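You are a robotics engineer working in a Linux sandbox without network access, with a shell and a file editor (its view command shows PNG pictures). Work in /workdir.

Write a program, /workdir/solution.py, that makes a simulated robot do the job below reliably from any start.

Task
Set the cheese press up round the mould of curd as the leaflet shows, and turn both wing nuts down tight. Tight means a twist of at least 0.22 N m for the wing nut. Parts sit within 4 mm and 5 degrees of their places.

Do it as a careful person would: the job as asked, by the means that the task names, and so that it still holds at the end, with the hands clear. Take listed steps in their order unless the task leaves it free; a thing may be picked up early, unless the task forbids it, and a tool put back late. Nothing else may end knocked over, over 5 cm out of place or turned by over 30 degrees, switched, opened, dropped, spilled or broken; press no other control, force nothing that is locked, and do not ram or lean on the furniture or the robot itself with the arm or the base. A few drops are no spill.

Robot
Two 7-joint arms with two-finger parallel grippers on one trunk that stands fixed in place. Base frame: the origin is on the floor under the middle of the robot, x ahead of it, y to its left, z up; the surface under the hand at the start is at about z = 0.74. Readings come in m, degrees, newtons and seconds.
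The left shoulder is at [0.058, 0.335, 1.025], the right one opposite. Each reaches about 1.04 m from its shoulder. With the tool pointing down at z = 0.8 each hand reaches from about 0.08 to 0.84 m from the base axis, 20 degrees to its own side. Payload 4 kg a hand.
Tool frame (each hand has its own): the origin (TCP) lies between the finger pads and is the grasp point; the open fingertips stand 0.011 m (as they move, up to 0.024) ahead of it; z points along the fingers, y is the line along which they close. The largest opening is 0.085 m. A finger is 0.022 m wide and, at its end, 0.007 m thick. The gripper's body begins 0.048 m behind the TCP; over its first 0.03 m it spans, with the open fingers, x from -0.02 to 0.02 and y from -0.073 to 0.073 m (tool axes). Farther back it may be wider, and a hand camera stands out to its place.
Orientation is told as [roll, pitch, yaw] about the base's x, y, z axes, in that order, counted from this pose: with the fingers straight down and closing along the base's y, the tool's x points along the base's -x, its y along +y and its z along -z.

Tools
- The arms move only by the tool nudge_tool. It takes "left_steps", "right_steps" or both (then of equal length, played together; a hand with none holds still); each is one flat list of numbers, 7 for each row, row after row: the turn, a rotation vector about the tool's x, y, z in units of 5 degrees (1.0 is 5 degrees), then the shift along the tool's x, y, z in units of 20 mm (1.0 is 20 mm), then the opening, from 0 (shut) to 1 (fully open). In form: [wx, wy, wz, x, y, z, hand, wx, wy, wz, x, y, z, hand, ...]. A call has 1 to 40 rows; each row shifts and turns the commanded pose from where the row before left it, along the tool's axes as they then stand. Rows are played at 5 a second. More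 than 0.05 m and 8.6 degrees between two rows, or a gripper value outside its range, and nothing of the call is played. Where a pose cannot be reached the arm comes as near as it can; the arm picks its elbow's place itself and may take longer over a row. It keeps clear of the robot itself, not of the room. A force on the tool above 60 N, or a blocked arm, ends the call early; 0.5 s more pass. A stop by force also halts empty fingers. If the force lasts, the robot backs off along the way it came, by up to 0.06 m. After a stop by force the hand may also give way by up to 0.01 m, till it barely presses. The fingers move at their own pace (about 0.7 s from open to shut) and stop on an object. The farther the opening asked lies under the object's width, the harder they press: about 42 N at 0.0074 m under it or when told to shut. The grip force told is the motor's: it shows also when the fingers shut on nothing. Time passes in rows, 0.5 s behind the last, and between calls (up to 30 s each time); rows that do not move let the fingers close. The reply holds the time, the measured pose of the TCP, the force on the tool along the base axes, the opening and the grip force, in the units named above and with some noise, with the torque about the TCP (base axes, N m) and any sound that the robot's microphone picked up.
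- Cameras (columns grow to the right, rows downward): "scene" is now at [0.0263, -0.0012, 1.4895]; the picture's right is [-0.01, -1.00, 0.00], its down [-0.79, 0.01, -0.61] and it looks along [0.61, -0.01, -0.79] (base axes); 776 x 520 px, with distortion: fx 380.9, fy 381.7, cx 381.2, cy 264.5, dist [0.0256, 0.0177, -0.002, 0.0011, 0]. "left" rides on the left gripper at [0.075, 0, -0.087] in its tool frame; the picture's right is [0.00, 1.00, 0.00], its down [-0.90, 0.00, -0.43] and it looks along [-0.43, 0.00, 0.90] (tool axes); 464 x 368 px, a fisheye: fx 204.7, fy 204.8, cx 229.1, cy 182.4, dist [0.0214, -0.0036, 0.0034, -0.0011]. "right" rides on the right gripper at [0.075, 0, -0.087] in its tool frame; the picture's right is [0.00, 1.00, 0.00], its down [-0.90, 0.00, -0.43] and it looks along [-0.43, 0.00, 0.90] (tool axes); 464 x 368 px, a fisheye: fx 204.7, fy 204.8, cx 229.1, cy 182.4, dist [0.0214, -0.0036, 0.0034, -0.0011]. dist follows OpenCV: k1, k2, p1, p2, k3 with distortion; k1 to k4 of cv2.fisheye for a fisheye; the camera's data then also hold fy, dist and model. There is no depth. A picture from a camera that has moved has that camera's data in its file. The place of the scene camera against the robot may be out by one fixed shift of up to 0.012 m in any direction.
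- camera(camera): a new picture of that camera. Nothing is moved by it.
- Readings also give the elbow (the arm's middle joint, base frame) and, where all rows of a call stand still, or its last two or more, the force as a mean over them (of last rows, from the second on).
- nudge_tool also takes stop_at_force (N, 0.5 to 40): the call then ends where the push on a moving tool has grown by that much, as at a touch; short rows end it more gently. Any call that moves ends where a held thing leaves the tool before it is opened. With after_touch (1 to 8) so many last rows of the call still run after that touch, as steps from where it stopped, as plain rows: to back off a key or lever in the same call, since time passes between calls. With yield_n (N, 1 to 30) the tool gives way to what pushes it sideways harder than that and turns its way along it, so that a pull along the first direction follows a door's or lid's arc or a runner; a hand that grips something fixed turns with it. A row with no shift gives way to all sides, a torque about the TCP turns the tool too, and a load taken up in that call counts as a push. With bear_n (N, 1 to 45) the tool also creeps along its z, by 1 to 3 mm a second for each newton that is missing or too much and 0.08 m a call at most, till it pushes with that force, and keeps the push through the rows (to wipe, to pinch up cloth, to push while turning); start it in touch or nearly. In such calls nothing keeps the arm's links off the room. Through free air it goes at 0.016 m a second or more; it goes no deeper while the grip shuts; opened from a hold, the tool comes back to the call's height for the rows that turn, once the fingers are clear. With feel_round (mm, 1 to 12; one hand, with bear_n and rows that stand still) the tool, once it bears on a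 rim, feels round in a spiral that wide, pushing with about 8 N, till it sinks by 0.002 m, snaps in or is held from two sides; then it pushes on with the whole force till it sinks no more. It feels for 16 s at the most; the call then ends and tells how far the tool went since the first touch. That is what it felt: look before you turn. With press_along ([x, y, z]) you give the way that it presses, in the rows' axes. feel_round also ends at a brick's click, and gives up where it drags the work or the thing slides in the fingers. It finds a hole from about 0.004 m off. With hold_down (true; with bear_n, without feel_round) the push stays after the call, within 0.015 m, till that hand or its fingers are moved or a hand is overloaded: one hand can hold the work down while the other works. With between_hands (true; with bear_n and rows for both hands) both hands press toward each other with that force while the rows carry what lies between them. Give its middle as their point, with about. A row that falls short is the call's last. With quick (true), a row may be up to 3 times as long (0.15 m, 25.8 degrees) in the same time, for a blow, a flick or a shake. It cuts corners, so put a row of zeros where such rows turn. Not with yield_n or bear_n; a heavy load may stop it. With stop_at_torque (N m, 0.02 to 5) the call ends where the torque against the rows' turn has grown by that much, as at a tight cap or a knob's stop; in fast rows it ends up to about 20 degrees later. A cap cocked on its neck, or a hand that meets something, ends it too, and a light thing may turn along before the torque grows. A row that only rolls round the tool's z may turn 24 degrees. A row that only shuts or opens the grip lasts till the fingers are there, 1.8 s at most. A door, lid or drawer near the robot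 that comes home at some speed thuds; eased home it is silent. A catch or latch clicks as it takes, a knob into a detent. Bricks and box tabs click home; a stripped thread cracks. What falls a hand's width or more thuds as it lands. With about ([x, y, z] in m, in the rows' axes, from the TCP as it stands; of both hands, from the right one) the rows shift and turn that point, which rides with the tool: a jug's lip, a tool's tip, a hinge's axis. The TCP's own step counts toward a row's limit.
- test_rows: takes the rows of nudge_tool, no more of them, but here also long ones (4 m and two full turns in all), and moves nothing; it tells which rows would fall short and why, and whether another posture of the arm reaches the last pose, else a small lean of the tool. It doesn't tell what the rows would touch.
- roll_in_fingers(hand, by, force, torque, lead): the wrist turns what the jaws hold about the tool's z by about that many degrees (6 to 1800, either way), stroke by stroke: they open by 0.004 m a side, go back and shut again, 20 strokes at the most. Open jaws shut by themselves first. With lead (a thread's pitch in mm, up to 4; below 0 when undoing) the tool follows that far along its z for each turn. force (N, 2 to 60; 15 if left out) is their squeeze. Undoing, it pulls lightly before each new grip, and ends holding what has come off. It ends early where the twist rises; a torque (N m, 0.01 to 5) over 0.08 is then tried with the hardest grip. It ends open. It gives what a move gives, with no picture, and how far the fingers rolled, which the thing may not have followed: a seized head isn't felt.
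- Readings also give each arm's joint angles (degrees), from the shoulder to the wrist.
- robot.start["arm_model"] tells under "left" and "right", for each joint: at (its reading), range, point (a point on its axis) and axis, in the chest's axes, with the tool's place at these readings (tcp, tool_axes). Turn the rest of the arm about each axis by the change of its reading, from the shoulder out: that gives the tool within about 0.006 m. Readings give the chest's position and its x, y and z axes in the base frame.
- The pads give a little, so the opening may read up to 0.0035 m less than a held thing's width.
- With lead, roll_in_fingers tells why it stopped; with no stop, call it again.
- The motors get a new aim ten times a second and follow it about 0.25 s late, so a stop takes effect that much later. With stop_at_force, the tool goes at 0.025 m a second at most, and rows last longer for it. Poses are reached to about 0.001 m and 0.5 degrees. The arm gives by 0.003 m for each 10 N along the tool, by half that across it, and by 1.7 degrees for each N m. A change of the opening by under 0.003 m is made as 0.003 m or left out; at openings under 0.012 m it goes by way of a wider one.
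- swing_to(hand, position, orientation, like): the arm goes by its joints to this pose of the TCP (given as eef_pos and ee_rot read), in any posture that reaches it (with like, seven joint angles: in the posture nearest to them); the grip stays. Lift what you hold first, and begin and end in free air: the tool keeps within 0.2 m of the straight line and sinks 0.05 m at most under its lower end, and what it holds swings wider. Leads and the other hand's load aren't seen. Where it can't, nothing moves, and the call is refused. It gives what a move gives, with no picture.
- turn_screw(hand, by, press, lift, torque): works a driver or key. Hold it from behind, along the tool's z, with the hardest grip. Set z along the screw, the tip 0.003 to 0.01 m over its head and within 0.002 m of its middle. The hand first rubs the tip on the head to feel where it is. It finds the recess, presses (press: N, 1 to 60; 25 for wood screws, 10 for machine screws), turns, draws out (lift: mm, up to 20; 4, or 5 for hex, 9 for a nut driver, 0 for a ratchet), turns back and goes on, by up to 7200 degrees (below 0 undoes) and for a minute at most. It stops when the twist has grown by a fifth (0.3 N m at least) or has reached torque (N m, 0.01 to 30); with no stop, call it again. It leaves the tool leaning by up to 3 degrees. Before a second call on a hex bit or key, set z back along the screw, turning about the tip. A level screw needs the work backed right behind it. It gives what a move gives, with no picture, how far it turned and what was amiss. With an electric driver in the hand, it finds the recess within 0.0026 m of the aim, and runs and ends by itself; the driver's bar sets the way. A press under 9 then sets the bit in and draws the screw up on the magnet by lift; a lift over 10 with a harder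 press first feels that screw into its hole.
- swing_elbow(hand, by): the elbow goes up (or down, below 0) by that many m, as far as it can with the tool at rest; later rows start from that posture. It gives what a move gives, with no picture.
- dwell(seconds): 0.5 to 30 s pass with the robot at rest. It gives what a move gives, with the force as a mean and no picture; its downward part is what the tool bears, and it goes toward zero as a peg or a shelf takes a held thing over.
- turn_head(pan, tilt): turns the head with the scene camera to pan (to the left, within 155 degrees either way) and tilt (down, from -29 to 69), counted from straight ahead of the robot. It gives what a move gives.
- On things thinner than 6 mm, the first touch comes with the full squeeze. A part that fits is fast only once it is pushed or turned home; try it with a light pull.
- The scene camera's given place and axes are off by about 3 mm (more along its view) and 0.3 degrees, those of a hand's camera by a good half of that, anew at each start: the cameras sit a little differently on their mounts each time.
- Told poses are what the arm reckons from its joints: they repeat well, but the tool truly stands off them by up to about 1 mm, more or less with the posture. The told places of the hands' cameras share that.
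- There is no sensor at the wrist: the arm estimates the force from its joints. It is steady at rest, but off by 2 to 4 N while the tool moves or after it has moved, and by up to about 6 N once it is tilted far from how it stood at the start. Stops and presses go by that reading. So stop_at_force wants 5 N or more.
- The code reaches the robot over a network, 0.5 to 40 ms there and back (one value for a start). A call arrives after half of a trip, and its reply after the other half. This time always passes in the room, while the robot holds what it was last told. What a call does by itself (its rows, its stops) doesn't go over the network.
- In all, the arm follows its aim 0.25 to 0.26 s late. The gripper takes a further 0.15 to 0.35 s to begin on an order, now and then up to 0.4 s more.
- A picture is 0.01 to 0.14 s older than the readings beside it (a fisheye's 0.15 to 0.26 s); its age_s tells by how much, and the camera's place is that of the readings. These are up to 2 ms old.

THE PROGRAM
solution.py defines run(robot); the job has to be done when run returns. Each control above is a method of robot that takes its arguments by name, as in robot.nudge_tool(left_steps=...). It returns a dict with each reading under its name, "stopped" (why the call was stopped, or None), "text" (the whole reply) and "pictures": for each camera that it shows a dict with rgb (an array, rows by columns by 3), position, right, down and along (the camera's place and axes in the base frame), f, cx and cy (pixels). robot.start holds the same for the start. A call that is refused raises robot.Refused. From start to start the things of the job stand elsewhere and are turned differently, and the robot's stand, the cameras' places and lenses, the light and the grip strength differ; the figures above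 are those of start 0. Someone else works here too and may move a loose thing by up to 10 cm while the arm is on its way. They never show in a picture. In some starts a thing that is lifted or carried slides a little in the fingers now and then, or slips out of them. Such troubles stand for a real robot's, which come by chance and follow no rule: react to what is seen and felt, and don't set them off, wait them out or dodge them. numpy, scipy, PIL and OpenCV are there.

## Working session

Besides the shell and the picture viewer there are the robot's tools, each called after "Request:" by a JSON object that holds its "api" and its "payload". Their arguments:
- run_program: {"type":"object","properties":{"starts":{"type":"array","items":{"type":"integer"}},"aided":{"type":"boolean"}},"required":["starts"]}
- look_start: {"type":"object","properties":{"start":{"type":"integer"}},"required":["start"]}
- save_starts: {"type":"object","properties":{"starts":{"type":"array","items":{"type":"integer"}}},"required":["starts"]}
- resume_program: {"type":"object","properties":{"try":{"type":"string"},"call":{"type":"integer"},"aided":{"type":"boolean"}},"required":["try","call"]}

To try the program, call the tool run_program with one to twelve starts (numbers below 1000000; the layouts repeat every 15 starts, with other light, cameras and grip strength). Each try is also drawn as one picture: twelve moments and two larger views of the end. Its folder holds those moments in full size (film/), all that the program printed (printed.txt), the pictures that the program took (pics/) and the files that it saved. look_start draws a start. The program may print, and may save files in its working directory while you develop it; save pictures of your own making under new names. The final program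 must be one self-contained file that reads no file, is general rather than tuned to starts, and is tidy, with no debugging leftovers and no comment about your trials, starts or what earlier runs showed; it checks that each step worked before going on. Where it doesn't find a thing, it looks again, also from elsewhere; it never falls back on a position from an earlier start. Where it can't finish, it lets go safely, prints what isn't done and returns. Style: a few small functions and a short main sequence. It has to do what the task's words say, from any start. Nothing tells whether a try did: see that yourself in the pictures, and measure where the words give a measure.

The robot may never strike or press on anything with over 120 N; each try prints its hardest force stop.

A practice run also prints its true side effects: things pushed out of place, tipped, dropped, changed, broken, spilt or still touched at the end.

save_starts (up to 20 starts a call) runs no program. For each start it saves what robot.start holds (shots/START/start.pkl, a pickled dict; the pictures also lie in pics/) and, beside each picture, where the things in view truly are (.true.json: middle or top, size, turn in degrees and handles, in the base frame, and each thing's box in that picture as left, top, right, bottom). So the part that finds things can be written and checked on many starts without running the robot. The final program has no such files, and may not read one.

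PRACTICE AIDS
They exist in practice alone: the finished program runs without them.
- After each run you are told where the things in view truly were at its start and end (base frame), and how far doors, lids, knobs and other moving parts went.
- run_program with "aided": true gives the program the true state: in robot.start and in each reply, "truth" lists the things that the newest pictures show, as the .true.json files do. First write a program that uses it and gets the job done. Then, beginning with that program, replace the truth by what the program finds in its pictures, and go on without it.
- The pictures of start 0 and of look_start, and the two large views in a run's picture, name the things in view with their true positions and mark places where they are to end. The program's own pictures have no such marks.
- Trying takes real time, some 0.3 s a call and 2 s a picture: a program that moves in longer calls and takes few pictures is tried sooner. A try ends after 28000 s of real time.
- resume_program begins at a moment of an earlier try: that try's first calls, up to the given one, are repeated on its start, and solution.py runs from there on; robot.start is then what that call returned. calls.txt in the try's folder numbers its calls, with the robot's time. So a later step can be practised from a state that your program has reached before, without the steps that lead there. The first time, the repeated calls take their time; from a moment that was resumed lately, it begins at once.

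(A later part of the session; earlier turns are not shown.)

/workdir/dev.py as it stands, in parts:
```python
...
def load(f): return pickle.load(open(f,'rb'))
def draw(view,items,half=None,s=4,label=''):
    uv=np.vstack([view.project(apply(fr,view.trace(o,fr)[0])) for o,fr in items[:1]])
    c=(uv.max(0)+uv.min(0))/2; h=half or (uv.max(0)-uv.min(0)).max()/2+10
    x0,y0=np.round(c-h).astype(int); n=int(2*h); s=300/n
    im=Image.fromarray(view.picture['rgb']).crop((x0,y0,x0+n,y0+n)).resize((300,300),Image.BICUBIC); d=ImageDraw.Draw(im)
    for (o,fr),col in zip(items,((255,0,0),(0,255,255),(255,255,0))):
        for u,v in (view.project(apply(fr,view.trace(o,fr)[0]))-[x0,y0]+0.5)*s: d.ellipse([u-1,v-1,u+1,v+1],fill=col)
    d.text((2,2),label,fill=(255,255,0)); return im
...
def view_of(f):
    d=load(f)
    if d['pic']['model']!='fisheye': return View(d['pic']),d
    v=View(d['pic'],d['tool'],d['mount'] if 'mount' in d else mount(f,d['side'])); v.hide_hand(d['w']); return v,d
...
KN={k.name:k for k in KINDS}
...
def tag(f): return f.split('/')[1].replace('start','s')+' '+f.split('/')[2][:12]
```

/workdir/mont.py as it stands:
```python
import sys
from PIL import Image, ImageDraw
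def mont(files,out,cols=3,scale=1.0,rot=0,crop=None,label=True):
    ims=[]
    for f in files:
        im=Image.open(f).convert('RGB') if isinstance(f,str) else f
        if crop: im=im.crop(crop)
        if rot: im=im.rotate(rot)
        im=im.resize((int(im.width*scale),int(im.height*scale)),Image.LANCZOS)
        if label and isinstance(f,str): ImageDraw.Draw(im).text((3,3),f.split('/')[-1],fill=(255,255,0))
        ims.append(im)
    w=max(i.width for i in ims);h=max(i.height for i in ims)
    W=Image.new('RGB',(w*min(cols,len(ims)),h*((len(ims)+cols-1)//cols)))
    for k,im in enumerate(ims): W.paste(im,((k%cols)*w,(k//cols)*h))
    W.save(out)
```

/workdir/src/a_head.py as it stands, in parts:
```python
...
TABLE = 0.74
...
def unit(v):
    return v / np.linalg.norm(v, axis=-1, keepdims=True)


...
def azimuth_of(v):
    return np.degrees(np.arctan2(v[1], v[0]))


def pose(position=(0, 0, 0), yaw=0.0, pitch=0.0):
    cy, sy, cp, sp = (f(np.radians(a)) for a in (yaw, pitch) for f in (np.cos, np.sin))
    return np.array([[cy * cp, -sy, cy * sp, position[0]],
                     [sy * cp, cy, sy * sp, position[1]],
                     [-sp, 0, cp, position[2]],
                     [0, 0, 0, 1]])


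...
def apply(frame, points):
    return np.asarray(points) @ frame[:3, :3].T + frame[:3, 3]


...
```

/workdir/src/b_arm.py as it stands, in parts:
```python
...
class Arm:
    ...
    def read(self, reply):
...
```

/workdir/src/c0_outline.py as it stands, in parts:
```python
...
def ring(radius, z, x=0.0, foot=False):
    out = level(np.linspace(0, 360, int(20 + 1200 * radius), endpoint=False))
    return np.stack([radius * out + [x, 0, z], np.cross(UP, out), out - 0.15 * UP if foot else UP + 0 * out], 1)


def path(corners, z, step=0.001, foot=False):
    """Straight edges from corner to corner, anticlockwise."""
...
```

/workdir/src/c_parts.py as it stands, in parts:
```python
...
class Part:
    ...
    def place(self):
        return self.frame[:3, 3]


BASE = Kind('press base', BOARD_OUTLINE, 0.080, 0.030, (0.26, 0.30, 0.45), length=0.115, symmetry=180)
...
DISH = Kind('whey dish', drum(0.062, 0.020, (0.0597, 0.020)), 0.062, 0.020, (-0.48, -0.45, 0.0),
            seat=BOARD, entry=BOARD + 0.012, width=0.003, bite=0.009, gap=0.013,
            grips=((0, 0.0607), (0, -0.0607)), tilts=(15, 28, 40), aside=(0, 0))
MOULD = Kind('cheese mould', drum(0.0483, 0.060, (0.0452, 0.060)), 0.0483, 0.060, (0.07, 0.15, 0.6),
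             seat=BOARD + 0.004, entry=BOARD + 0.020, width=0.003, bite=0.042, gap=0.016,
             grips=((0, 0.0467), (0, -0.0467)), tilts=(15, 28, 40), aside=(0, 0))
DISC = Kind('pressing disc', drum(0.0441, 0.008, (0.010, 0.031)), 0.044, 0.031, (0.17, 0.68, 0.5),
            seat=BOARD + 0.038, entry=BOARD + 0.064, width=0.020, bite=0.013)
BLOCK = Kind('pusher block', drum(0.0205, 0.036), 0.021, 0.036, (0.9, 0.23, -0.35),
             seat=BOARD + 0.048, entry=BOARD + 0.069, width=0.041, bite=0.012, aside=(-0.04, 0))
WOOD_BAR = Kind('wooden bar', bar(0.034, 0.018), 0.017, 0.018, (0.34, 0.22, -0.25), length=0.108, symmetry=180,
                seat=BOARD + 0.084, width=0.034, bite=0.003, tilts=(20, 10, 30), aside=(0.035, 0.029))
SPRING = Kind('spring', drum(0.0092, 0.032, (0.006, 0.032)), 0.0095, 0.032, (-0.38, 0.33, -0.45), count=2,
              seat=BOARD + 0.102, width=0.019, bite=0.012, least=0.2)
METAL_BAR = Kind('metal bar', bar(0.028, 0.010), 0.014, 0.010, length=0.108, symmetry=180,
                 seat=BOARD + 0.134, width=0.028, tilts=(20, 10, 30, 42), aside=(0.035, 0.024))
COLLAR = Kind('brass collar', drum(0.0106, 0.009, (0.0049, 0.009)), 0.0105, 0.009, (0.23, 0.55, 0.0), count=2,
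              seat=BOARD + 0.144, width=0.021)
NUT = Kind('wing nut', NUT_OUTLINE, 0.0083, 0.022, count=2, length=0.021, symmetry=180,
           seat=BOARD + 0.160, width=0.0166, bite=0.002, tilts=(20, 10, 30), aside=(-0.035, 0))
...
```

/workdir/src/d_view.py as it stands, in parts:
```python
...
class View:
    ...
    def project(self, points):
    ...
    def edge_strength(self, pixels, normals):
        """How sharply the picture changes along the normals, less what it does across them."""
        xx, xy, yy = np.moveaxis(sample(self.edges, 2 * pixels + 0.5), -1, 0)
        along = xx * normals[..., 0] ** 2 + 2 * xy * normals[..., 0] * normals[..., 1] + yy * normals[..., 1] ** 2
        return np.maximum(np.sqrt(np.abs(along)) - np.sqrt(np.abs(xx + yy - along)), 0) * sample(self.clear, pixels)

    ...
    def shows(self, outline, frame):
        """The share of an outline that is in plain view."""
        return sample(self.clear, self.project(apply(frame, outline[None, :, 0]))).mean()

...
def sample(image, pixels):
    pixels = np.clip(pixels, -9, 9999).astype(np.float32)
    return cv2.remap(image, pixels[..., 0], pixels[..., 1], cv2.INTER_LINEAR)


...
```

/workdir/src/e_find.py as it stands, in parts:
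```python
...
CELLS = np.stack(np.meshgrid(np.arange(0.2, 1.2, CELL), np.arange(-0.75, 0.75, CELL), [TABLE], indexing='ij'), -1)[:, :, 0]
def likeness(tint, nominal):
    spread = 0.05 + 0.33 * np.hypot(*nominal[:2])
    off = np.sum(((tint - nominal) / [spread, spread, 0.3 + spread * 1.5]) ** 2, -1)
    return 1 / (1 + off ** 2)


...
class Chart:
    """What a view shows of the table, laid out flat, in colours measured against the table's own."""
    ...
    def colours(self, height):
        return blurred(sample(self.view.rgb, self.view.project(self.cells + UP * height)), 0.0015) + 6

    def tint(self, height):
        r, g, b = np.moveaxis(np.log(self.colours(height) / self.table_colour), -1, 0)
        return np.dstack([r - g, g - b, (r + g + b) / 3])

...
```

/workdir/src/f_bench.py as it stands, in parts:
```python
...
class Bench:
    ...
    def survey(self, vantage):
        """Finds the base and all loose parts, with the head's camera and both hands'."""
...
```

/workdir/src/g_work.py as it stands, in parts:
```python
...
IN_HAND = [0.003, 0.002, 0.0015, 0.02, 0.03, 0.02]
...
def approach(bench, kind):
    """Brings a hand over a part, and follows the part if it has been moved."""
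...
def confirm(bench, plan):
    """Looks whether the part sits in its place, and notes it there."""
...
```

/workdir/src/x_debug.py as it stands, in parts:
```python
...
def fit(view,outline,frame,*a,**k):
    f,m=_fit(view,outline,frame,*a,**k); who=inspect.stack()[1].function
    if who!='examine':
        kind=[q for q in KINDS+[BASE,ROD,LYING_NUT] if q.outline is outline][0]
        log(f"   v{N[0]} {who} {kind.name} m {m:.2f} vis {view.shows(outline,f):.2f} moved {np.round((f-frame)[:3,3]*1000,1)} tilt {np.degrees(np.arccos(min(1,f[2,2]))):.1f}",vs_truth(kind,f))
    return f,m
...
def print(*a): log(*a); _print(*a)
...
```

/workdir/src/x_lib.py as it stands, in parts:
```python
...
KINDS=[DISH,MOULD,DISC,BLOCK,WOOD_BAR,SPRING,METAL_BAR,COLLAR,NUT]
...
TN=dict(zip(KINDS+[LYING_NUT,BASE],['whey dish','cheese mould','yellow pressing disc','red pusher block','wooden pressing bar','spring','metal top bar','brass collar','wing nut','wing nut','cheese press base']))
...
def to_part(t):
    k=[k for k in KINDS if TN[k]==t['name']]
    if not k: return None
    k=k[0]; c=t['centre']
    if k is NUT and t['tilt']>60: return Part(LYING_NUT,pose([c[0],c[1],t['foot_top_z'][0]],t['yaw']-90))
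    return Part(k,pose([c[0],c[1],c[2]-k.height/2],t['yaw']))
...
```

View /workdir/pics/a.png

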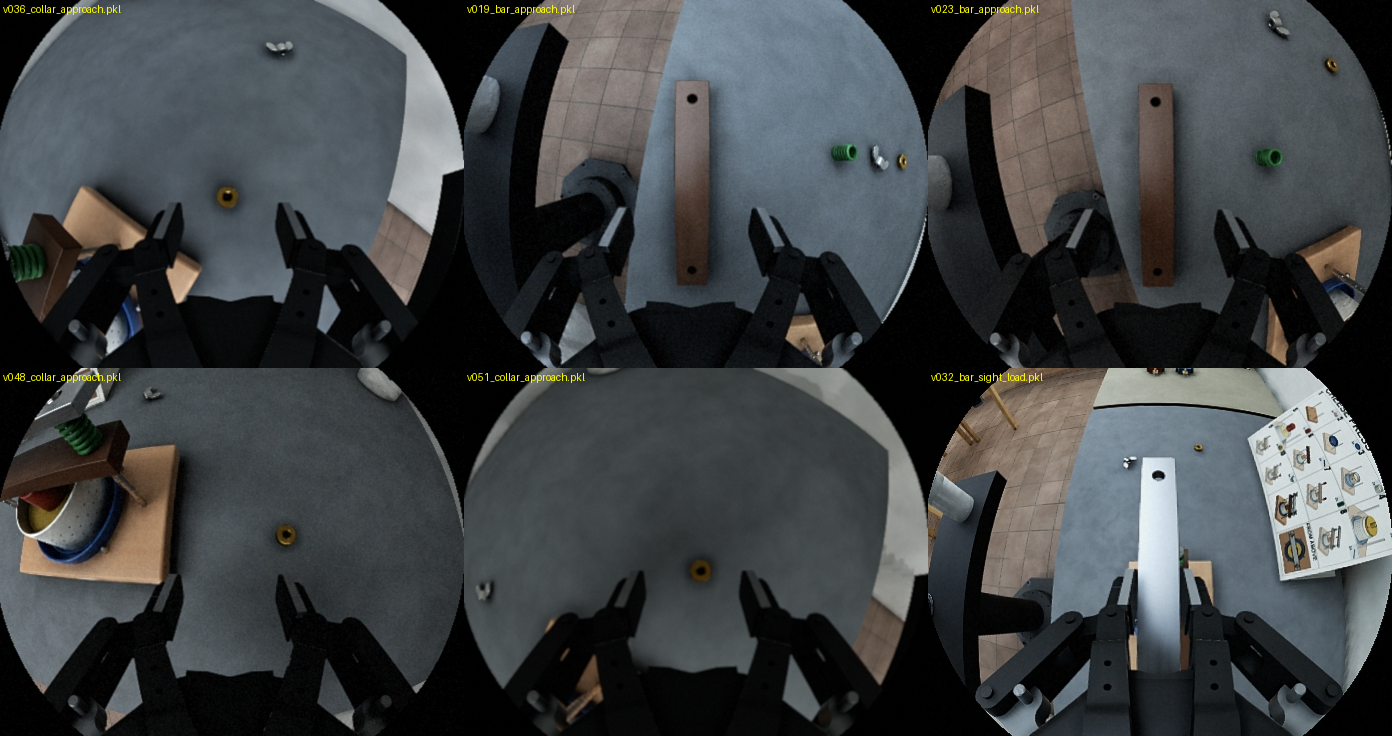

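```bash
cd /workdir && cat > u3.py <<'EOF'
exec(open('dev.py').read())
import sys
from collections import defaultdict
D=defaultdict(list); seen=set()
fs=sorted(glob.glob('runs/016_start*/v*approach.pkl')+glob.glob('runs/016_start*/v00*survey.pkl')+glob.glob('runs/015_start*/v*.pkl'))
for f in fs:
    v,d=view_of(f); key=(f.split('/')[1],tuple(np.round(v.centre,2)))
    if key in seen: continue
    seen.add(key)
    c=Chart(v,(abs(CELLS[...,:2]-[0.6,0])<[0.2,0.5]).all(-1))
    for p in map(to_part,d['truth']):
        if not p or p.place[2]>0.75 or not p.kind.tint or v.shows(p.kind.outline,p.frame)<0.95: continue
        k=p.kind; loc=apply(np.linalg.inv(p.frame),c.cells)
        m=((abs(loc[...,0])<k.length)&(abs(loc[...,1])<k.radius*0.8) if k.length else np.hypot(loc[...,0],loc[...,1])<k.radius*0.85)&(c.seen>0)
        if m.sum()<10: continue
        t=c.tint(k.height/2)[m]; dist=np.linalg.norm(v.centre-p.place)
        D[k.name].append(np.r_[np.median(t,0),likeness(t,k.tint).mean(),dist,np.percentile(c.colours(0)[m].mean(-1),50)])
pickle.dump(dict(D),open('tints.pkl','wb'))
for k,X in D.items():
    X=np.array(X); print(k,len(X),KN[k].tint)
    for name,sel in (('near',X[:,4]<0.27),('far',X[:,4]>=0.27)):
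        if sel.any(): print('  ',name,sel.sum(),*[np.percentile(X[sel,i],[0,10,50,90,100]).round(2) for i in range(4)])
EOF
python3 u3.py
```

```text
whey dish 43 (-0.48, -0.45, 0.0)
   far 43 [-0.57 -0.56 -0.52 -0.48 -0.46] [-0.54 -0.52 -0.49 -0.45 -0.41] [-0.22 -0.17 -0.14 -0.1  -0.02] [0.67 0.73 0.84 0.88 0.92]
cheese mould 37 (0.07, 0.15, 0.6)
   far 37 [0.04 0.05 0.07 0.08 0.09] [0.09 0.11 0.19 0.22 0.24] [0.27 0.45 0.66 0.73 0.78] [0.4  0.65 0.78 0.89 0.95]
pressing disc 47 (0.17, 0.68, 0.5)
   near 5 [0.15 0.16 0.18 0.19 0.2 ] [0.63 0.63 0.68 0.73 0.75] [0.23 0.26 0.35 0.4  0.43] [0.82 0.84 0.89 0.91 0.92]
   far 42 [0.13 0.14 0.17 0.2  0.23] [0.46 0.55 0.69 0.83 0.88] [0.33 0.4  0.47 0.56 0.71] [0.71 0.77 0.86 0.98 0.99]
pusher block 48 (0.9, 0.23, -0.35)
   near 5 [0.76 0.81 0.99 1.03 1.05] [0.12 0.13 0.24 0.26 0.26] [-0.62 -0.6  -0.41 -0.23 -0.11] [0.87 0.88 0.96 0.98 0.99]
   far 43 [0.58 0.81 1.   1.2  1.36] [0.08 0.17 0.25 0.29 0.31] [-1.22 -1.07 -0.44 -0.24  0.08] [0.22 0.4  0.74 0.95 0.99]
wooden bar 32 (0.34, 0.22, -0.25)
   near 3 [0.31 0.31 0.33 0.33 0.33] [0.18 0.18 0.19 0.2  0.2 ] [-0.44 -0.44 -0.43 -0.42 -0.41] [0.44 0.45 0.49 0.55 0.57]
   far 29 [0.18 0.21 0.29 0.39 0.41] [0.1  0.11 0.16 0.27 0.28] [-0.58 -0.49 -0.24  0.13  0.16] [0.27 0.4  0.61 0.83 0.9 ]
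spring 101 (-0.38, 0.33, -0.45)
   near 13 [-0.68 -0.65 -0.53 -0.48 -0.47] [0.45 0.46 0.51 0.57 0.57] [-1.53 -1.35 -1.14 -0.68 -0.59] [0.17 0.17 0.24 0.32 0.35]
   far 88 [-0.78 -0.69 -0.58 -0.44  0.16] [0.08 0.38 0.52 0.59 0.7 ] [-1.5  -1.3  -0.78 -0.49  0.11] [0.03 0.13 0.27 0.48 0.61]
brass collar 113 (0.23, 0.55, 0.0)
   near 15 [0.08 0.24 0.31 0.37 0.37] [0.33 0.72 0.83 0.94 0.97] [-0.75 -0.64 -0.35 -0.06  0.66] [0.12 0.15 0.25 0.42 0.61]
   far 98 [0.02 0.16 0.25 0.3  0.32] [0.02 0.42 0.62 0.76 0.83] [-0.74 -0.48 -0.3   0.03  0.48] [0.13 0.34 0.58 0.75 0.91]
```

```bash
cd /workdir && cat > u4.py <<'EOF'
exec(open('dev.py').read())
import sys
from collections import defaultdict
import matplotlib; matplotlib.use('Agg'); import matplotlib.pyplot as plt
EOF
python3 u4.py 2>&1 | tail -1
cat > u4.py <<'EOF'
exec(open('dev.py').read())
import sys
# rectified top views of held parts, at the height of their tops, with the model drawn thin
ims=[]
for f in sorted(glob.glob(sys.argv[1])):
    v,d=view_of(f); kind=KN[d['kind']]
    if kind.name not in sys.argv[2].split(','): continue
    prior=d['tool']@np.linalg.inv(d['hold'])
    if prior[2,3]>0.956: continue
    held,m=fit(v,kind.outline,prior,0.005,np.multiply(IN_HAND,[1,1,0.001,1,1,kind.length>0]))
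    ims.append(draw(v,[(kind.outline,held)],label=f'{tag(f)} m{m:.2f}',size=int(sys.argv[3])))
mont(ims[:int(sys.argv[4])],'pics/a.png',int(sys.argv[5]))
EOF
python3 - <<'EOF'
s=open('/workdir/dev.py').read()
s=s.replace("label=''):","label='',size=300):").replace("s=300/n","s=size/n").replace("resize((300,300)","resize((size,size)")
open('/workdir/dev.py','w').write(s)
EOF
python3 u4.py 'runs/016_start[01]/v*sight_load.pkl' 'metal bar,pressing disc,pusher block' 520 6 3
```

```text
ModuleNotFoundError: No module named 'matplotlib'
```

View /workdir/pics/a.png

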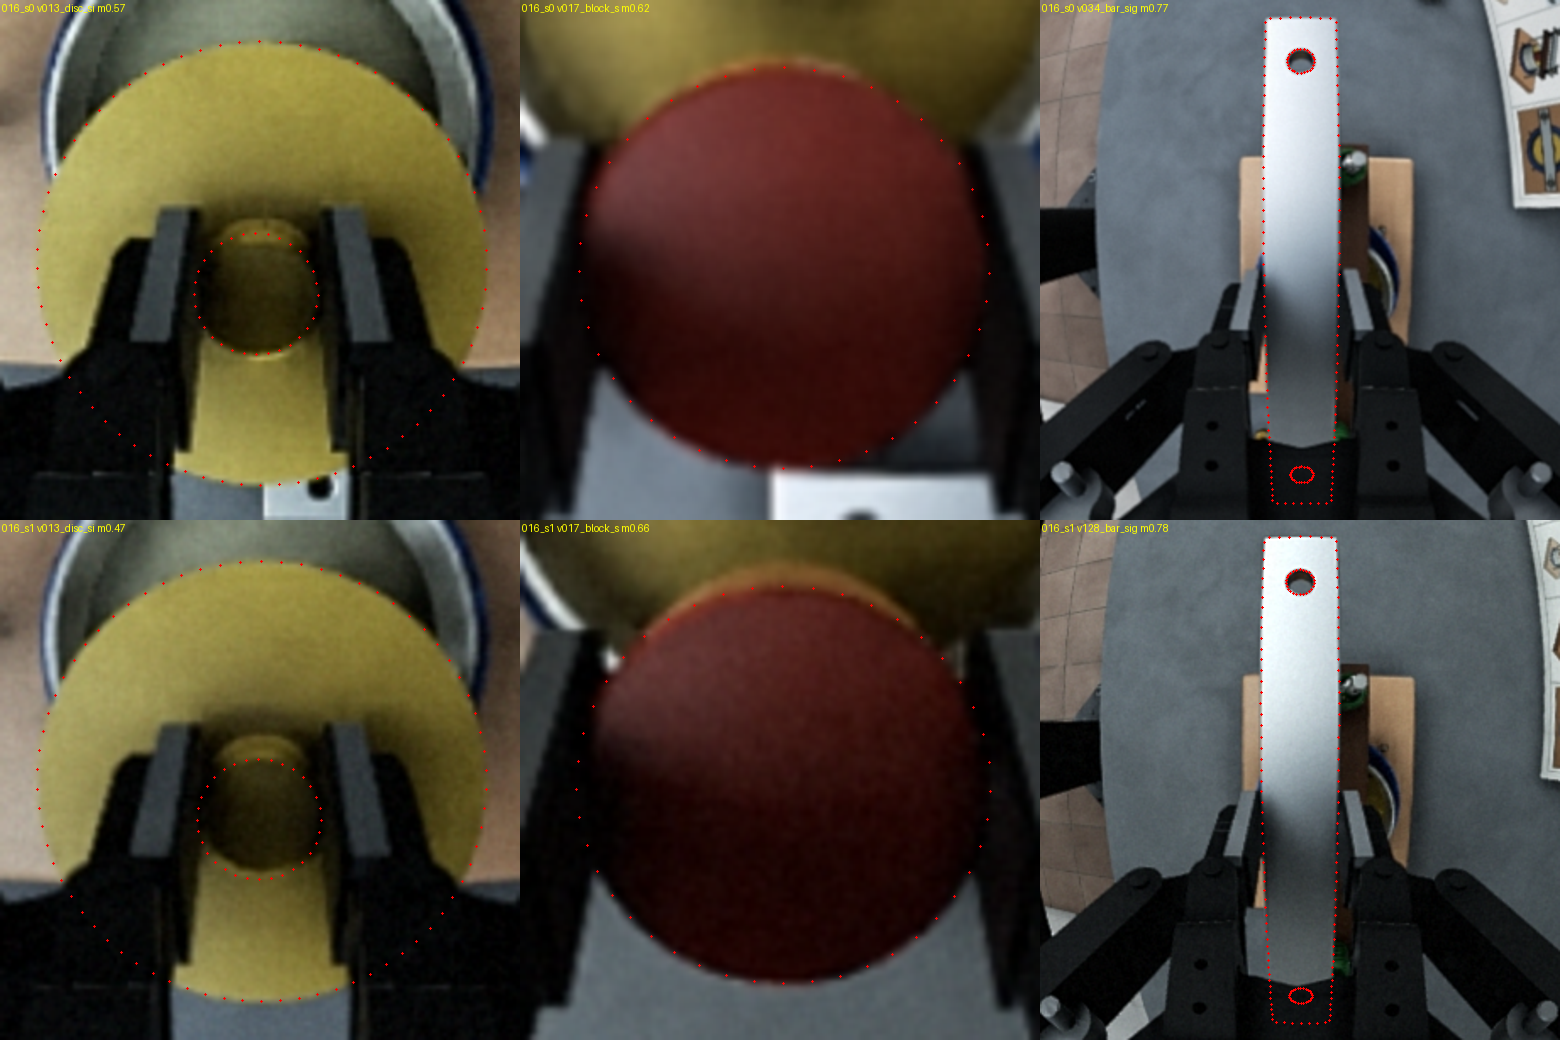

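```bash
cd /workdir && cat > u5.py <<'EOF'
exec(open('dev.py').read())
import sys
from collections import defaultdict
P=defaultdict(lambda:defaultdict(list)); seen=set()
offs=np.arange(-2.4,2.41,0.2)/1000
def profile(v,feat,fr,sgn=1):
    pts=apply(fr,feat[:,0]); tang=feat[:,1]@fr[:3,:3].T; out=np.cross(tang,fr[:3,2])
    ok=np.sum((feat[:,2]@fr[:3,:3].T)*(v.centre-pts),1)>0
    px=v.project(pts[:,None]+offs[:,None]*out[:,None]); al=v.project(pts+1e-4*tang)-v.project(pts); n=unit(al[:,::-1]*[1,-1])
    s=v.edge_strength(px,n[:,None]); ok&=sample(v.clear,px).min(1)>0.9
    return (s/(s+0.08))[ok]
def sides(x,y,z): return {'side':np.vstack([path([(x,y),(-x,y)],z,0.004),path([(-x,-y),(x,-y)],z,0.004)]),'end':np.vstack([path([(-x,y),(-x,-y)],z,0.002),path([(x,-y),(x,y)],z,0.002)])}
F={DISH:{'rim .061':ring(.061,.02)},MOULD:{'rim .0468':ring(.0468,.06)},DISC:{'edge .0441':ring(.0441,.008),'knob .010':ring(.01,.031)},BLOCK:{'top .0205':ring(.0205,.036)},
 WOOD_BAR:{**sides(.108,.017,.018),'hole .0052':np.vstack([ring(.0052,.018,x) for x in (.088,-.088)])},METAL_BAR:{**sides(.108,.014,.01),'hole .0052':np.vstack([ring(.0052,.01,x) for x in (.088,-.088)])},
 SPRING:{'out .0092':ring(.0092,.032),'in .006':ring(.006,.032),'low .006':ring(.006,0)},COLLAR:{'out .0106':ring(.0106,.009),'in .0049':ring(.0049,.009),'low .0049':ring(.0049,0)},NUT:{'out .0082':ring(.0082,.0115),'in .0045':ring(.0045,.0115)}}
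for f in sorted(glob.glob(sys.argv[1])):
    what=f.split('_')[-1][:-4]
    if what=='survey': continue
    v,d=view_of(f); key=(f.split('/')[1],tuple(np.round(v.centre,2)),d['kind'])
    if key in seen or not d['kind']: continue
    seen.add(key); kind=KN[d['kind']]
    if kind is NUT and what=='approach': continue
    fr={'load':lambda:d['tool']@np.linalg.inv(d['hold']),'approach':lambda:d['source'],'confirm':lambda:d['goal']}[what]()
    L=[t for t in d['truth'] if t['name']==TN[kind] and np.linalg.norm(t['centre']-apply(fr,[0,0,kind.height/2]))<0.012]
    if not L or L[0]['tilt']>1: continue
    c=np.array(L[0]['centre']); z=TABLE if what=='approach' else np.mean(L[0]['foot_top_z'])/2+c[2]/2-kind.height/2
    fr=pose([c[0],c[1],z],azimuth_of(fr[:,0]))
    fr,m=fit(v,kind.outline,fr,0.003,[.002,.002,0,0,0,.05*(kind.length>0)])
    for n,feat in F[kind].items(): P[kind.name,n][what].append(profile(v,feat,fr))
print(' '*36,' '.join(f'{o*1000:4.1f}' for o in offs))
for (k,n),D in P.items():
    for what in ('load','approach','confirm'):
        if D[what]: X=np.vstack(D[what]); print(f'{k[-9:]:10}{n:12}{what:9}{len(D[what]):4} ',' '.join(f'{x*100:4.0f}' for x in X.mean(0)))
EOF
python3 u5.py 'runs/016_start*/v*.pkl' | grep -v approach
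```

```text
                                     -2.4 -2.2 -2.0 -1.8 -1.6 -1.4 -1.2 -1.0 -0.8 -0.6 -0.4 -0.2  0.0  0.2  0.4  0.6  0.8  1.0  1.2  1.4  1.6  1.8  2.0  2.2  2.4
whey dish rim .061    load        3    41   47   53   57   60   61   62   62   61   60   57   53   49   47   48   50   52   54   56   57   57   57   55   52   49
whey dish rim .061    confirm     4    44   47   49   52   55   57   59   61   62   63   63   63   63   63   62   61   60   59   58   57   56   55   54   53   52
ese mould rim .0468   load        6    29   35   39   42   45   47   48   47   46   43   40   37   36   37   39   44   49   53   55   56   55   53   49   44   38
ese mould rim .0468   confirm     4    42   43   44   44   45   46   47   48   49   51   52   54   56   60   64   66   68   70   70   71   71   71   71   71   70
sing disc edge .0441  load        7     4    5    7    9   11   14   18   23   28   33   37   41   43   43   43   40   37   33   29   24   20   17   16   14   14
sing disc edge .0441  confirm     3    24   26   28   30   32   34   35   37   38   39   40   40   41   41   41   41   42   42   43   45   47   49   50   52   53
sing disc knob .010   load        7     8   12   16   21   25   29   32   35   36   35   32   28   25   21   16   11    7    5    4    4    4    4    4    4    4
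sing disc knob .010   confirm     3    28   32   35   38   40   42   44   45   46   46   46   46   45   43   41   38   35   31   26   23   20   18   16   15   14
her block top .0205   load        8     2    3    4    6   10   15   22   30   38   46   53   56   57   56   53   48   41   33   25   18   14   11    9    8    6
her block top .0205   confirm     4    20   23   25   28   30   32   34   36   37   38   38   38   38   37   36   35   33   31   28   26   23   21   19   17   15
ooden bar side        load        7     4    5    8   12   16   21   25   29   35   41   46   48   47   44   38   31   23   16   11    8    7    7    7    7    7
ooden bar side        confirm     4    18   21   25   28   32   35   37   40   41   43   43   44   43   42   41   39   36   33   30   27   23   19   16   12    9
ooden bar end         load        7     4    5    6    8   12   18   25   33   39   44   47   49   48   46   42   36   29   22   16   10    7    5    4    4    3
ooden bar end         confirm     4    16   19   21   23   26   28   30   32   34   35   36   36   36   35   35   34   33   31   29   27   24   21   19   17   15
ooden bar hole .0052  load        7     8    8    9   10   15   24   34   44   51   57   60   61   60   58   53   46   37   28   20   13    9    6    4    3    3
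ooden bar hole .0052  confirm     4    19   23   27   30   33   36   38   39   40   41   41   41   41   40   39   38   37   35   32   30   27   23   20   17   14
spring    out .0092   load       16    26   23   23   25   26   27   28   31   36   41   44   45   44   42   38   35   30   25   19   16   15   15   17   17   17
spring    out .0092   confirm     1    50   46   44   44   46   46   46   47   46   47   46   45   43   42   42   41   38   36   32   29   26   23   20   17   15
spring    in .006     load       16     5    6    7    8   10   13   17   21   25   29   31   33   33   31   29   26   23   20   20   22   24   24   25   27   30
spring    in .006     confirm     1    53   56   57   57   56   54   49   49   51   53   54   56   56   55   53   52   51   46   44   43   46   46   46   47   46
spring    low .006    load       16     7    8    9    9    9   10   10   10   11   13   17   21   25   29   32   35   36   38   40   41   41   42   42   40   38
spring    low .006    confirm     1    49   52   55   57   58   59   59   59   58   57   53   50   48   51   52   52   54   54   55   55   54   53   51   48   47
metal bar side        load        9     2    4    8   13   21   30   40   48   55   59   61   60   58   54   47   39   30   21   15   11    8    6    6    5    5
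metal bar side        confirm     3    19   24   30   36   41   45   49   52   54   55   56   56   56   54   52   50   47   43   39   35   31   26   22   18   15
metal bar end         load        9     5    9   13   22   30   38   46   53   58   62   64   65   65   63   59   54   46   39   32   25   17   12    8    5    5
metal bar end         confirm     3    16   18   20   24   26   28   30   32   34   35   36   37   38   37   37   36   35   34   32   30   27   23   20   17   12
metal bar hole .0052  load        9    12   11   11   15   21   31   43   54   63   70   73   74   74   72   68   63   56   47   37   27   18   11    7    5    3
metal bar hole .0052  confirm     3    19   22   24   29   33   38   41   43   45   46   46   47   47   46   44   42   41   38   36   33   30   26   22   19   16
ss collar out .0106   load        8     5    6    7   11   14   18   22   26   31   37   41   45   47   47   46   43   39   33   27   22   19   16   13   12   11
ss collar out .0106   confirm     4    17   19   21   23   25   28   30   32   34   36   38   39   40   41   41   40   39   38   36   34   31   28   25   22   19
ss collar in .0049    load        8     5    9   15   22   29   35   43   49   53   53   52   51   49   46   43   40   34   30   27   23   19   14   10    7    5
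ss collar in .0049    confirm     4    42   45   46   46   46   45   45   46   48   50   50   51   51   51   50   48   46   44   41   38   34   29   25   21   18
ss collar low .0049   load        8     3    6   10   16   22   28   34   41   47   52   54   53   52   50   48   45   42   38   33   30   27   24   20   16   12
ss collar low .0049   confirm     4    43   46   47   48   49   48   47   46   47   48   49   50   51   51   51   50   49   47   45   43   40   37   32   28   23
wing nut  out .0082   load        4    25   16   13   13   20   29   36   42   46   47   46   44   41   38   33   30   27   23   21   17   15   14   14   14   13
wing nut  out .0082   confirm     1    55   42   30   24   28   39   49   56   60   62   62   61   58   54   48   42   37   32   30   33   36   39   42   43   43
wing nut  in .0045    load        4    15   13   11   11   12   16   21   27   33   39   45   50   52   52   50   45   38   30   22   15   10    9   12   17   23
wing nut  in .0045    confirm     1    67   69   68   66   62   53   38   30   42   56   66   72   74   75   75   73   70   66   59   48   36   25   26   33   45
```

```bash
cd /workdir && cat > u6.py <<'EOF'
exec(open('dev.py').read())
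import sys
for run in sorted(glob.glob(sys.argv[1])):
    print(run); last=None
    for f in sorted(glob.glob(run+'/v*confirm.pkl')):
        T={t['name']:t for t in load(f)['truth']}
        B=T.get(TN[BASE])
        if not B: continue
        print('  ',f.split('/')[-1][:11],B['centre'][:2],B['yaw'],*[f"{k.name[-4:]} {np.round((np.array(T[TN[k]]['centre'])-B['centre'])[:2]*1000).astype(int)}" for k in KINDS[:5] if TN[k] in T and np.linalg.norm((np.array(T[TN[k]]['centre'])-B['centre'])[:2])<0.02])
EOF
python3 u6.py 'runs/016_start*'
```

```text
runs/016_start0
   v006_dish_c [0.61, 0.0] -90.0 dish [0 1]
   v010_mould_ [0.61, 0.0] -90.0 dish [-1  1] ould [-2  2]
   v014_disc_c [0.61, 0.0] -90.0 dish [-1  1] ould [-1  0] disc [ 0 -1]
   v018_block_ [0.61, 0.0] -90.0 dish [-1  1] ould [-1  0] disc [ 0 -1] lock [1 0]
   v022_bar_co [0.61, 0.0] -90.0 dish [-2  1] ould [-3  0] disc [-4 -1] lock [-3 -1]  bar [ 0 -1]
   v027_spring [0.61, 0.0] -90.0 dish [-2  1] ould [-3  0] disc [-4 -1] lock [-3 -1]  bar [ 0 -1]
   v031_spring [0.61, 0.0] -90.0 dish [-2  1] ould [-3  0] disc [-4 -1] lock [-3 -1]  bar [ 0 -1]
   v035_bar_co [0.61, 0.0] -90.0 dish [-2  1] ould [-3  0] disc [-4 -1] lock [-3 -1]  bar [ 0 -1]
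   v043_collar [0.61, 0.0] -90.0 dish [-2  1] ould [-3  0] disc [-4 -1] lock [-3 -1]  bar [ 0 -1]
runs/016_start1
   v006_dish_c [0.61, 0.0] -90.0 dish [-2  0]
   v010_mould_ [0.61, 0.0] -90.0 dish [-2  0] ould [-3  1]
   v014_disc_c [0.61, 0.0] -90.0 dish [-2  0] ould [-3  1] disc [-3  1]
   v018_block_ [0.61, 0.0] -90.0 dish [-2  0] ould [-3  1] disc [-3  1] lock [-3  0]
   v115_bar_co [0.61, 0.0] -90.0 dish [-2  0] ould [-3  1] disc [-3  1] lock [-3  0]  bar [-1 -1]
   v119_spring [0.61, 0.0] -90.0 dish [-2  0] ould [-3  1] disc [-3  1] lock [-3  0]  bar [-1 -1]
   v125_spring [0.61, 0.0] -90.0 dish [-2  0] ould [-3  1] disc [-3  1] lock [-3  0]  bar [-1 -1]
   v129_bar_co [0.61, 0.0] -90.0 dish [-2  0] ould [-3  1] disc [-3  1] lock [-3  0]  bar [-1 -1]
   v134_collar [0.61, 0.0] -90.0 dish [-2  0] ould [-3  1] disc [-3  1] lock [-3  0]  bar [-1 -1]
   v147_collar [0.61, 0.0] -90.0 dish [-2  0] ould [-3  1] disc [-3  1] lock [-3  0]  bar [-1 -1]
   v152_nut_co [0.61, 0.0] -90.0 dish [-2  0] ould [-3  1] disc [-3  0] lock [-3  0]  bar [-1 -1]
   v158_nut_co [0.61, 0.0] -90.0 dish [-2  0] ould [-3  1] disc [-3  0] lock [-3  0]  bar [-1 -1]
runs/016_start12
   v006_dish_c [0.71, 0.05] -90.0 dish [-1  0]
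   v010_mould_ [0.71, 0.05] -90.0 dish [-2  0] ould [-3  0]
   v014_disc_c [0.71, 0.05] -90.0 dish [-2  0] ould [-3  0] disc [-4  0]
   v018_block_ [0.71, 0.05] -90.0 dish [-2  0] ould [-3  0] disc [-4  0] lock [-5  0]
   v022_bar_co [0.71, 0.05] -90.0 dish [-2  0] ould [-3  0] disc [-4  0] lock [-4  0]  bar [1 0]
   v026_spring [0.71, 0.05] -90.0 dish [-2  0] ould [-3  0] disc [-4  0] lock [-4  0]  bar [1 0]
   v030_spring [0.71, 0.05] -90.0 dish [-2  0] ould [-3  0] disc [-4  0] lock [-4  0]  bar [0 0]
runs/016_start3
   v008_dish_c [0.61, 0.0] -90.0 dish [-2  0]
   v013_mould_ [0.61, 0.0] -90.0 dish [-2  0] ould [-3  1]
   v018_disc_c [0.61, 0.0] -90.0 dish [-2  0] ould [-1 -1] disc [-1 -1]
   v022_block_ [0.61, 0.0] -90.0 dish [-2  0] ould [-1 -1] disc [ 0 -1] lock [ 0 -1]
   v030_bar_co [0.61, 0.0] -90.0 dish [-2  0] ould [-1 -1] disc [ 0 -1] lock [ 1 -1]  bar [0 1]
   v034_spring [0.61, 0.0] -90.0 dish [-2  0] ould [-1 -1] disc [ 0 -1] lock [ 1 -1]  bar [0 1]
   v038_spring [0.61, 0.0] -90.0 dish [-2  0] ould [-1 -1] disc [ 0 -1] lock [ 1 -1]  bar [0 1]
   v042_bar_co [0.61, 0.0] -90.0 dish [-2  0] ould [-1 -1] disc [ 0 -1] lock [ 1 -1]  bar [0 1]
   v047_collar [0.61, 0.0] -90.0 dish [-2  0] ould [-1 -1] disc [ 0 -1] lock [ 1 -1]  bar [0 0]
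```

```bash
cd /workdir && grep -E "v15[0-8] |lower insert" runs/016_start1/log.txt | tail -26 | cut -c1-135; python3 - <<'EOF'
import pickle,glob
for f in sorted(glob.glob('/workdir/runs/016_start1/v*confirm.pkl'))[5:]:
    d=pickle.load(open(f,'rb')); print(f[-24:],[(t['name'][-6:],t['centre'],t['tilt']) for t in d['truth'] if t['centre'][2]>0.85])
EOF
ls runs/016_start1/film | head -20
```

```text
2017    lower insert short 19.4 F [ 1.2 -1.   0.4] w 0.022
2029    lower insert short 4.7 F [5.  0.1 6.3] w 0.022
2197    lower insert short 22.8 F [ 0.6 -0.5  1.9] w 0.022
2208    lower insert short 8.8 F [-1.9  2.3  2.5] w 0.022
2286    v150 sight_load wing nut m 0.54 vis 0.94 moved [-1.1 -1.2  0.1] tilt 0.2 err [ 0.8 -0.7  0.3] truetilt 1 yaw -0.4
2286    v150 sight_base press base m 0.78 vis 0.85 moved [ 0.8 -0.9  0. ] tilt 0.0 err [ 1.  -0.1  0. ] truetilt 0 yaw -0.1
2289    v151 sight_load wing nut m 0.55 vis 0.94 moved [ 0.6  0.  -0.4] tilt 1.1 err [ 0.4 -1.   0.1] truetilt 1 yaw -0.5
2289    v151 sight_base press base m 0.79 vis 0.80 moved [-0.1 -0.1  0. ] tilt 0.0 err [ 0.9 -0.2  0. ] truetilt 0 yaw -0.1
2289    v151 line_up rod m 0.65 vis 1.00 moved [-0.6 -1.9  0. ] tilt 0.0 err [ 0.4 -2.2]
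2293    lower insert short 0.7 F [1.2 0.6 3.4] w 0.0167
2299    v152 confirm wing nut m 0.60 vis 1.00 moved [-0.5 -0.9  0. ] tilt 0.0 err [ 0.5 -0.2 -1. ] truetilt 0 yaw -3.7
2299    v152 sight_base press base m 0.77 vis 0.85 moved [-0.1  0.2  0. ] tilt 0.0 err [ 0.8 -0.1  0. ] truetilt 0 yaw -0.0
2315    v153 find wing nut lying 0.53 [0.662 0.355] err [-0.2  1.5  0.5] truetilt 90
2359    v154 find wing nut  0.75 [0.664 0.353] err [ 0.1 -0.2  0. ] truetilt 0 yaw 0.0
2373    v155 sight_load wing nut m 0.58 vis 0.94 moved [ 0.3  0.5 -1.7] tilt 0.9 err [ 0.6  0.3 -1.7] truetilt 0 yaw 0.0
2373    v155 sight_base press base m 0.75 vis 0.53 moved [0.7 0.3 0. ] tilt 0.0 err [1.5 0.2 0. ] truetilt 0 yaw -0.3
2376    v156 sight_load wing nut m 0.51 vis 0.94 moved [-0.4 -0.  -0.6] tilt 0.3 err [-0.   0.  -2.8] truetilt 1 yaw 1.0
2376    v156 sight_base press base m 0.76 vis 0.54 moved [-0.5 -0.3  0. ] tilt 0.0 err [ 1.  -0.2  0. ] truetilt 0 yaw -0.1
2376    v156 line_up rod m 0.64 vis 1.00 moved [-0.  -0.6  0. ] tilt 0.0 err [ 0.7 -0.8]
2379    lower insert short 3.1 F [ 0.2 -0.9  6.7] w 0.0167
2383    v157 sight_load wing nut m 0.51 vis 0.95 moved [ 0.3  0.3 -0.4] tilt 0.4 err [ 0.5  0.6 -2.9] truetilt 1 yaw 1.0
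2383    v157 sight_base press base m 0.76 vis 0.56 moved [-0.3  0.3  0. ] tilt 0.0 err [0.7 0.1 0. ] truetilt 0 yaw 0.0
2383    v157 line_up rod m 0.66 vis 1.00 moved [-1.  -1.2  0. ] tilt 0.0 err [-0.3 -1.1]
2387    lower insert short 0.1 F [ 1.4 -0.6  2.2] w 0.0167
2393    v158 confirm wing nut m 0.60 vis 1.00 moved [-0.7 -0.2  0. ] tilt 0.0 err [-0.  -0.1 -1. ] truetilt 0 yaw 2.1
2393    v158 sight_base press base m 0.75 vis 0.85 moved [ 0.2 -0.3  0. ] tilt 0.0 err [ 0.8 -0.2  0. ] truetilt 0 yaw -0.1
/v119_spring_confirm.pkl [('ng bar', [0.609, -0.001, 0.863], 0), ('spring', [0.61, 0.087, 0.888], 0), ('eaflet', [0.96, 0.223, 0.873], 0)]
/v125_spring_confirm.pkl [('ng bar', [0.609, -0.001, 0.863], 0), ('spring', [0.61, 0.087, 0.888], 0), ('spring', [0.609, -0.088, 0.888], 0)]
rt1/v129_bar_confirm.pkl [('ng bar', [0.609, -0.001, 0.863], 0), ('op bar', [0.61, -0.001, 0.917], 0), ('spring', [0.61, 0.087, 0.888], 0), ('spring', [0.609, -0.088, 0.888], 0)]
/v134_collar_confirm.pkl [('ng bar', [0.609, -0.001, 0.863], 0), ('op bar', [0.61, -0.001, 0.917], 0), ('spring', [0.61, 0.087, 0.888], 0), ('collar', [0.609, -0.088, 0.926], 0), ('spring', [0.609, -0.088, 0.888], 0)]
/v147_collar_confirm.pkl [('ng bar', [0.609, -0.001, 0.863], 0), ('op bar', [0.61, -0.001, 0.917], 1), ('spring', [0.61, 0.087, 0.888], 0), ('collar', [0.609, -0.088, 0.926], 1), ('spring', [0.609, -0.088, 0.888], 0), ('collar', [0.609, 0.088, 0.926], 1), ('eaflet', [0.96, 0.223, 0.873], 0)]
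rt1/v152_nut_confirm.pkl [('ng bar', [0.609, -0.001, 0.863], 0), ('op bar', [0.609, -0.001, 0.917], 0), ('spring', [0.61, 0.087, 0.888], 0), ('collar', [0.609, -0.088, 0.926], 0), ('spring', [0.608, -0.088, 0.888], 0), ('collar', [0.609, 0.087, 0.926], 0), ('ng nut', [0.61, 0.087, 0.942], 0)]
rt1/v158_nut_confirm.pkl [('ng bar', [0.609, -0.001, 0.863], 0), ('op bar', [0.609, -0.001, 0.917], 0), ('spring', [0.61, 0.087, 0.888], 0), ('collar', [0.609, -0.089, 0.926], 0), ('spring', [0.608, -0.088, 0.888], 0), ('collar', [0.609, 0.087, 0.926], 0), ('ng nut', [0.61, -0.088, 0.942], 0), ('ng nut', [0.61, 0.088, 0.942], 0)]
00_0s.png
01_108s.png
02_218s.png
03_517s.png
04_759s.png
05_963s.png
06_1251s.png
07_1537s.png
08_1726s.png
09_2086s.png
10_2382s.png
11_2882s.png
```

View /workdir/runs/016_start1/film.png

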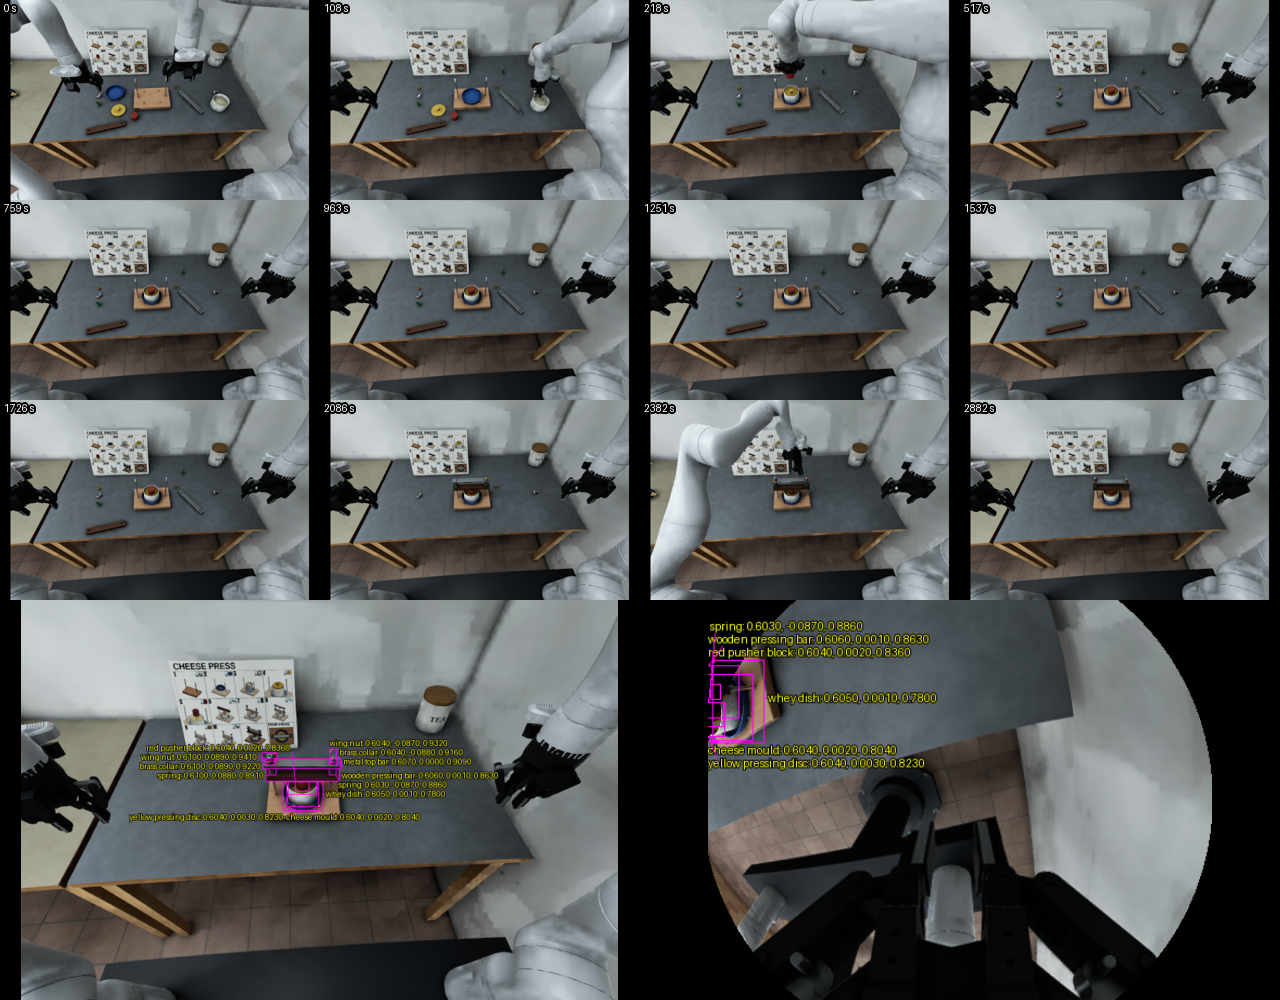

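```bash
cd /workdir && grep -E "sight_load|lower insert" runs/016_start3/log.txt | cut -c1-135 | sed 's/sight_load//'
```

```text
120    v6  whey dish m 0.72 vis 0.64 moved [ 3.6 -0.8 -1.2] tilt 2.1 err [ 5.2 -0.   3.6] truetilt 4
125    v7  whey dish m 0.71 vis 0.66 moved [-1.   0.5 -0.4] tilt 1.1 err [ 3.7 -0.1  3.4] truetilt 3
129    lower insert short 1.5 F [-1.9 -1.2  2.6] w 0.0036
184    v11  cheese mould m 0.63 vis 0.69 moved [0.2 2.6 0.5] tilt 0.8 err [0.6 1.  0.1] truetilt 0
188    v12  cheese mould m 0.65 vis 0.69 moved [-0.6  0.4  0.2] tilt 0.3 err [ 1.5  0.7 -0.1] truetilt 0
194    lower insert short 0.4 F [ 0.7 -0.9 -2. ] w 0.0048
239    v16  pressing disc m 0.54 vis 0.70 moved [-0.9  0.4  0.8] tilt 2.0 err [0.6 1.3 0.5] truetilt 0
243    v17  pressing disc m 0.58 vis 0.70 moved [ 0.  -0.  -0.1] tilt 0.5 err [1.2 1.3 1.2] truetilt 2
250    lower insert short 1.8 F [ 1.7 -1.7  2.8] w 0.022
289    v20  pusher block m 0.62 vis 0.85 moved [-1.2  1.3  0.4] tilt 0.6 err [ 1.   1.9 -0.6] truetilt 1
293    v21  pusher block m 0.65 vis 0.85 moved [ 0.3 -0.1  0.3] tilt 0.2 err [1.  1.4 0.4] truetilt 0
300    lower insert short 0.2 F [0.8 1.2 1.9] w 0.0413
395    v27  wooden bar m 0.66 vis 0.65 moved [ 0.3 -0.3 -2.6] tilt 1.3 err [1.  0.  1.4] truetilt 1 yaw 0.0
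398    v28  wooden bar m 0.71 vis 0.65 moved [-0.3 -0.4 -2.1] tilt 0.9 err [ 0.2  0.5 -0.1] truetilt 2 yaw 0.3
407    lower insert short 57.7 F [-1.1 -2.8  1.4] w 0.034
412    v29  wooden bar m 0.70 vis 0.66 moved [ 0.2  0.1 -1.2] tilt 0.2 err [ 0.4  0.2 -1.6] truetilt 1 yaw 0.1
424    lower insert short 0.3 F [-1.7 -2.1  0.4] w 0.034
472    v32  spring m 0.44 vis 0.91 moved [ 0.4  0.4 -0.6] tilt 0.3 err [ 0.2 -0.1 -0.9] truetilt 1
474    v33  spring m 0.45 vis 0.91 moved [-0.  -0.  -0.8] tilt 0.8 err [-0.1 -0.5 -0.7] truetilt 1
486    lower insert short -0.2 F [-1.2 -0.4 -0.3] w 0.0188
536    v36  spring m 0.44 vis 0.90 moved [-0.2 -0.2 -1.2] tilt 0.7 err [ 0.8  0.9 -0.8] truetilt 0
538    v37  spring m 0.44 vis 0.90 moved [-0.1  0.1 -0.9] tilt 0.5 err [ 0.1  0.3 -1.5] truetilt 1
549    lower insert short 0.2 F [ 0.3  0.8 -0.3] w 0.0184
594    v40  metal bar m 0.75 vis 0.67 moved [-0.4  2.4 -2.1] tilt 0.3 err [0.4 1.7 0.3] truetilt 0 yaw 0.1
597    v41  metal bar m 0.77 vis 0.67 moved [-0.   0.3  0.4] tilt 0.3 err [ 0.1  1.1 -0.1] truetilt 0 yaw 0.2
607    lower insert short 1.3 F [-1.4  0.5 -0.7] w 0.0281
661    v45  brass collar m 0.56 vis 0.92 moved [-0.1 -0.6  0.6] tilt 0.2 err [0.6 0.5 1.8] truetilt 0
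664    v46  brass collar m 0.64 vis 0.90 moved [-0.5  1.4  0.7] tilt 0.2 err [-0.2  1.9  1.9] truetilt 0
671    lower insert short 0.9 F [0.2 0.2 2.4] w 0.0216
```

```bash
cd /workdir && python3 u4.py 'runs/016_start[03]/v*sight_load.pkl' 'whey dish,cheese mould' 620 4 2
```

```text
(no output)
```

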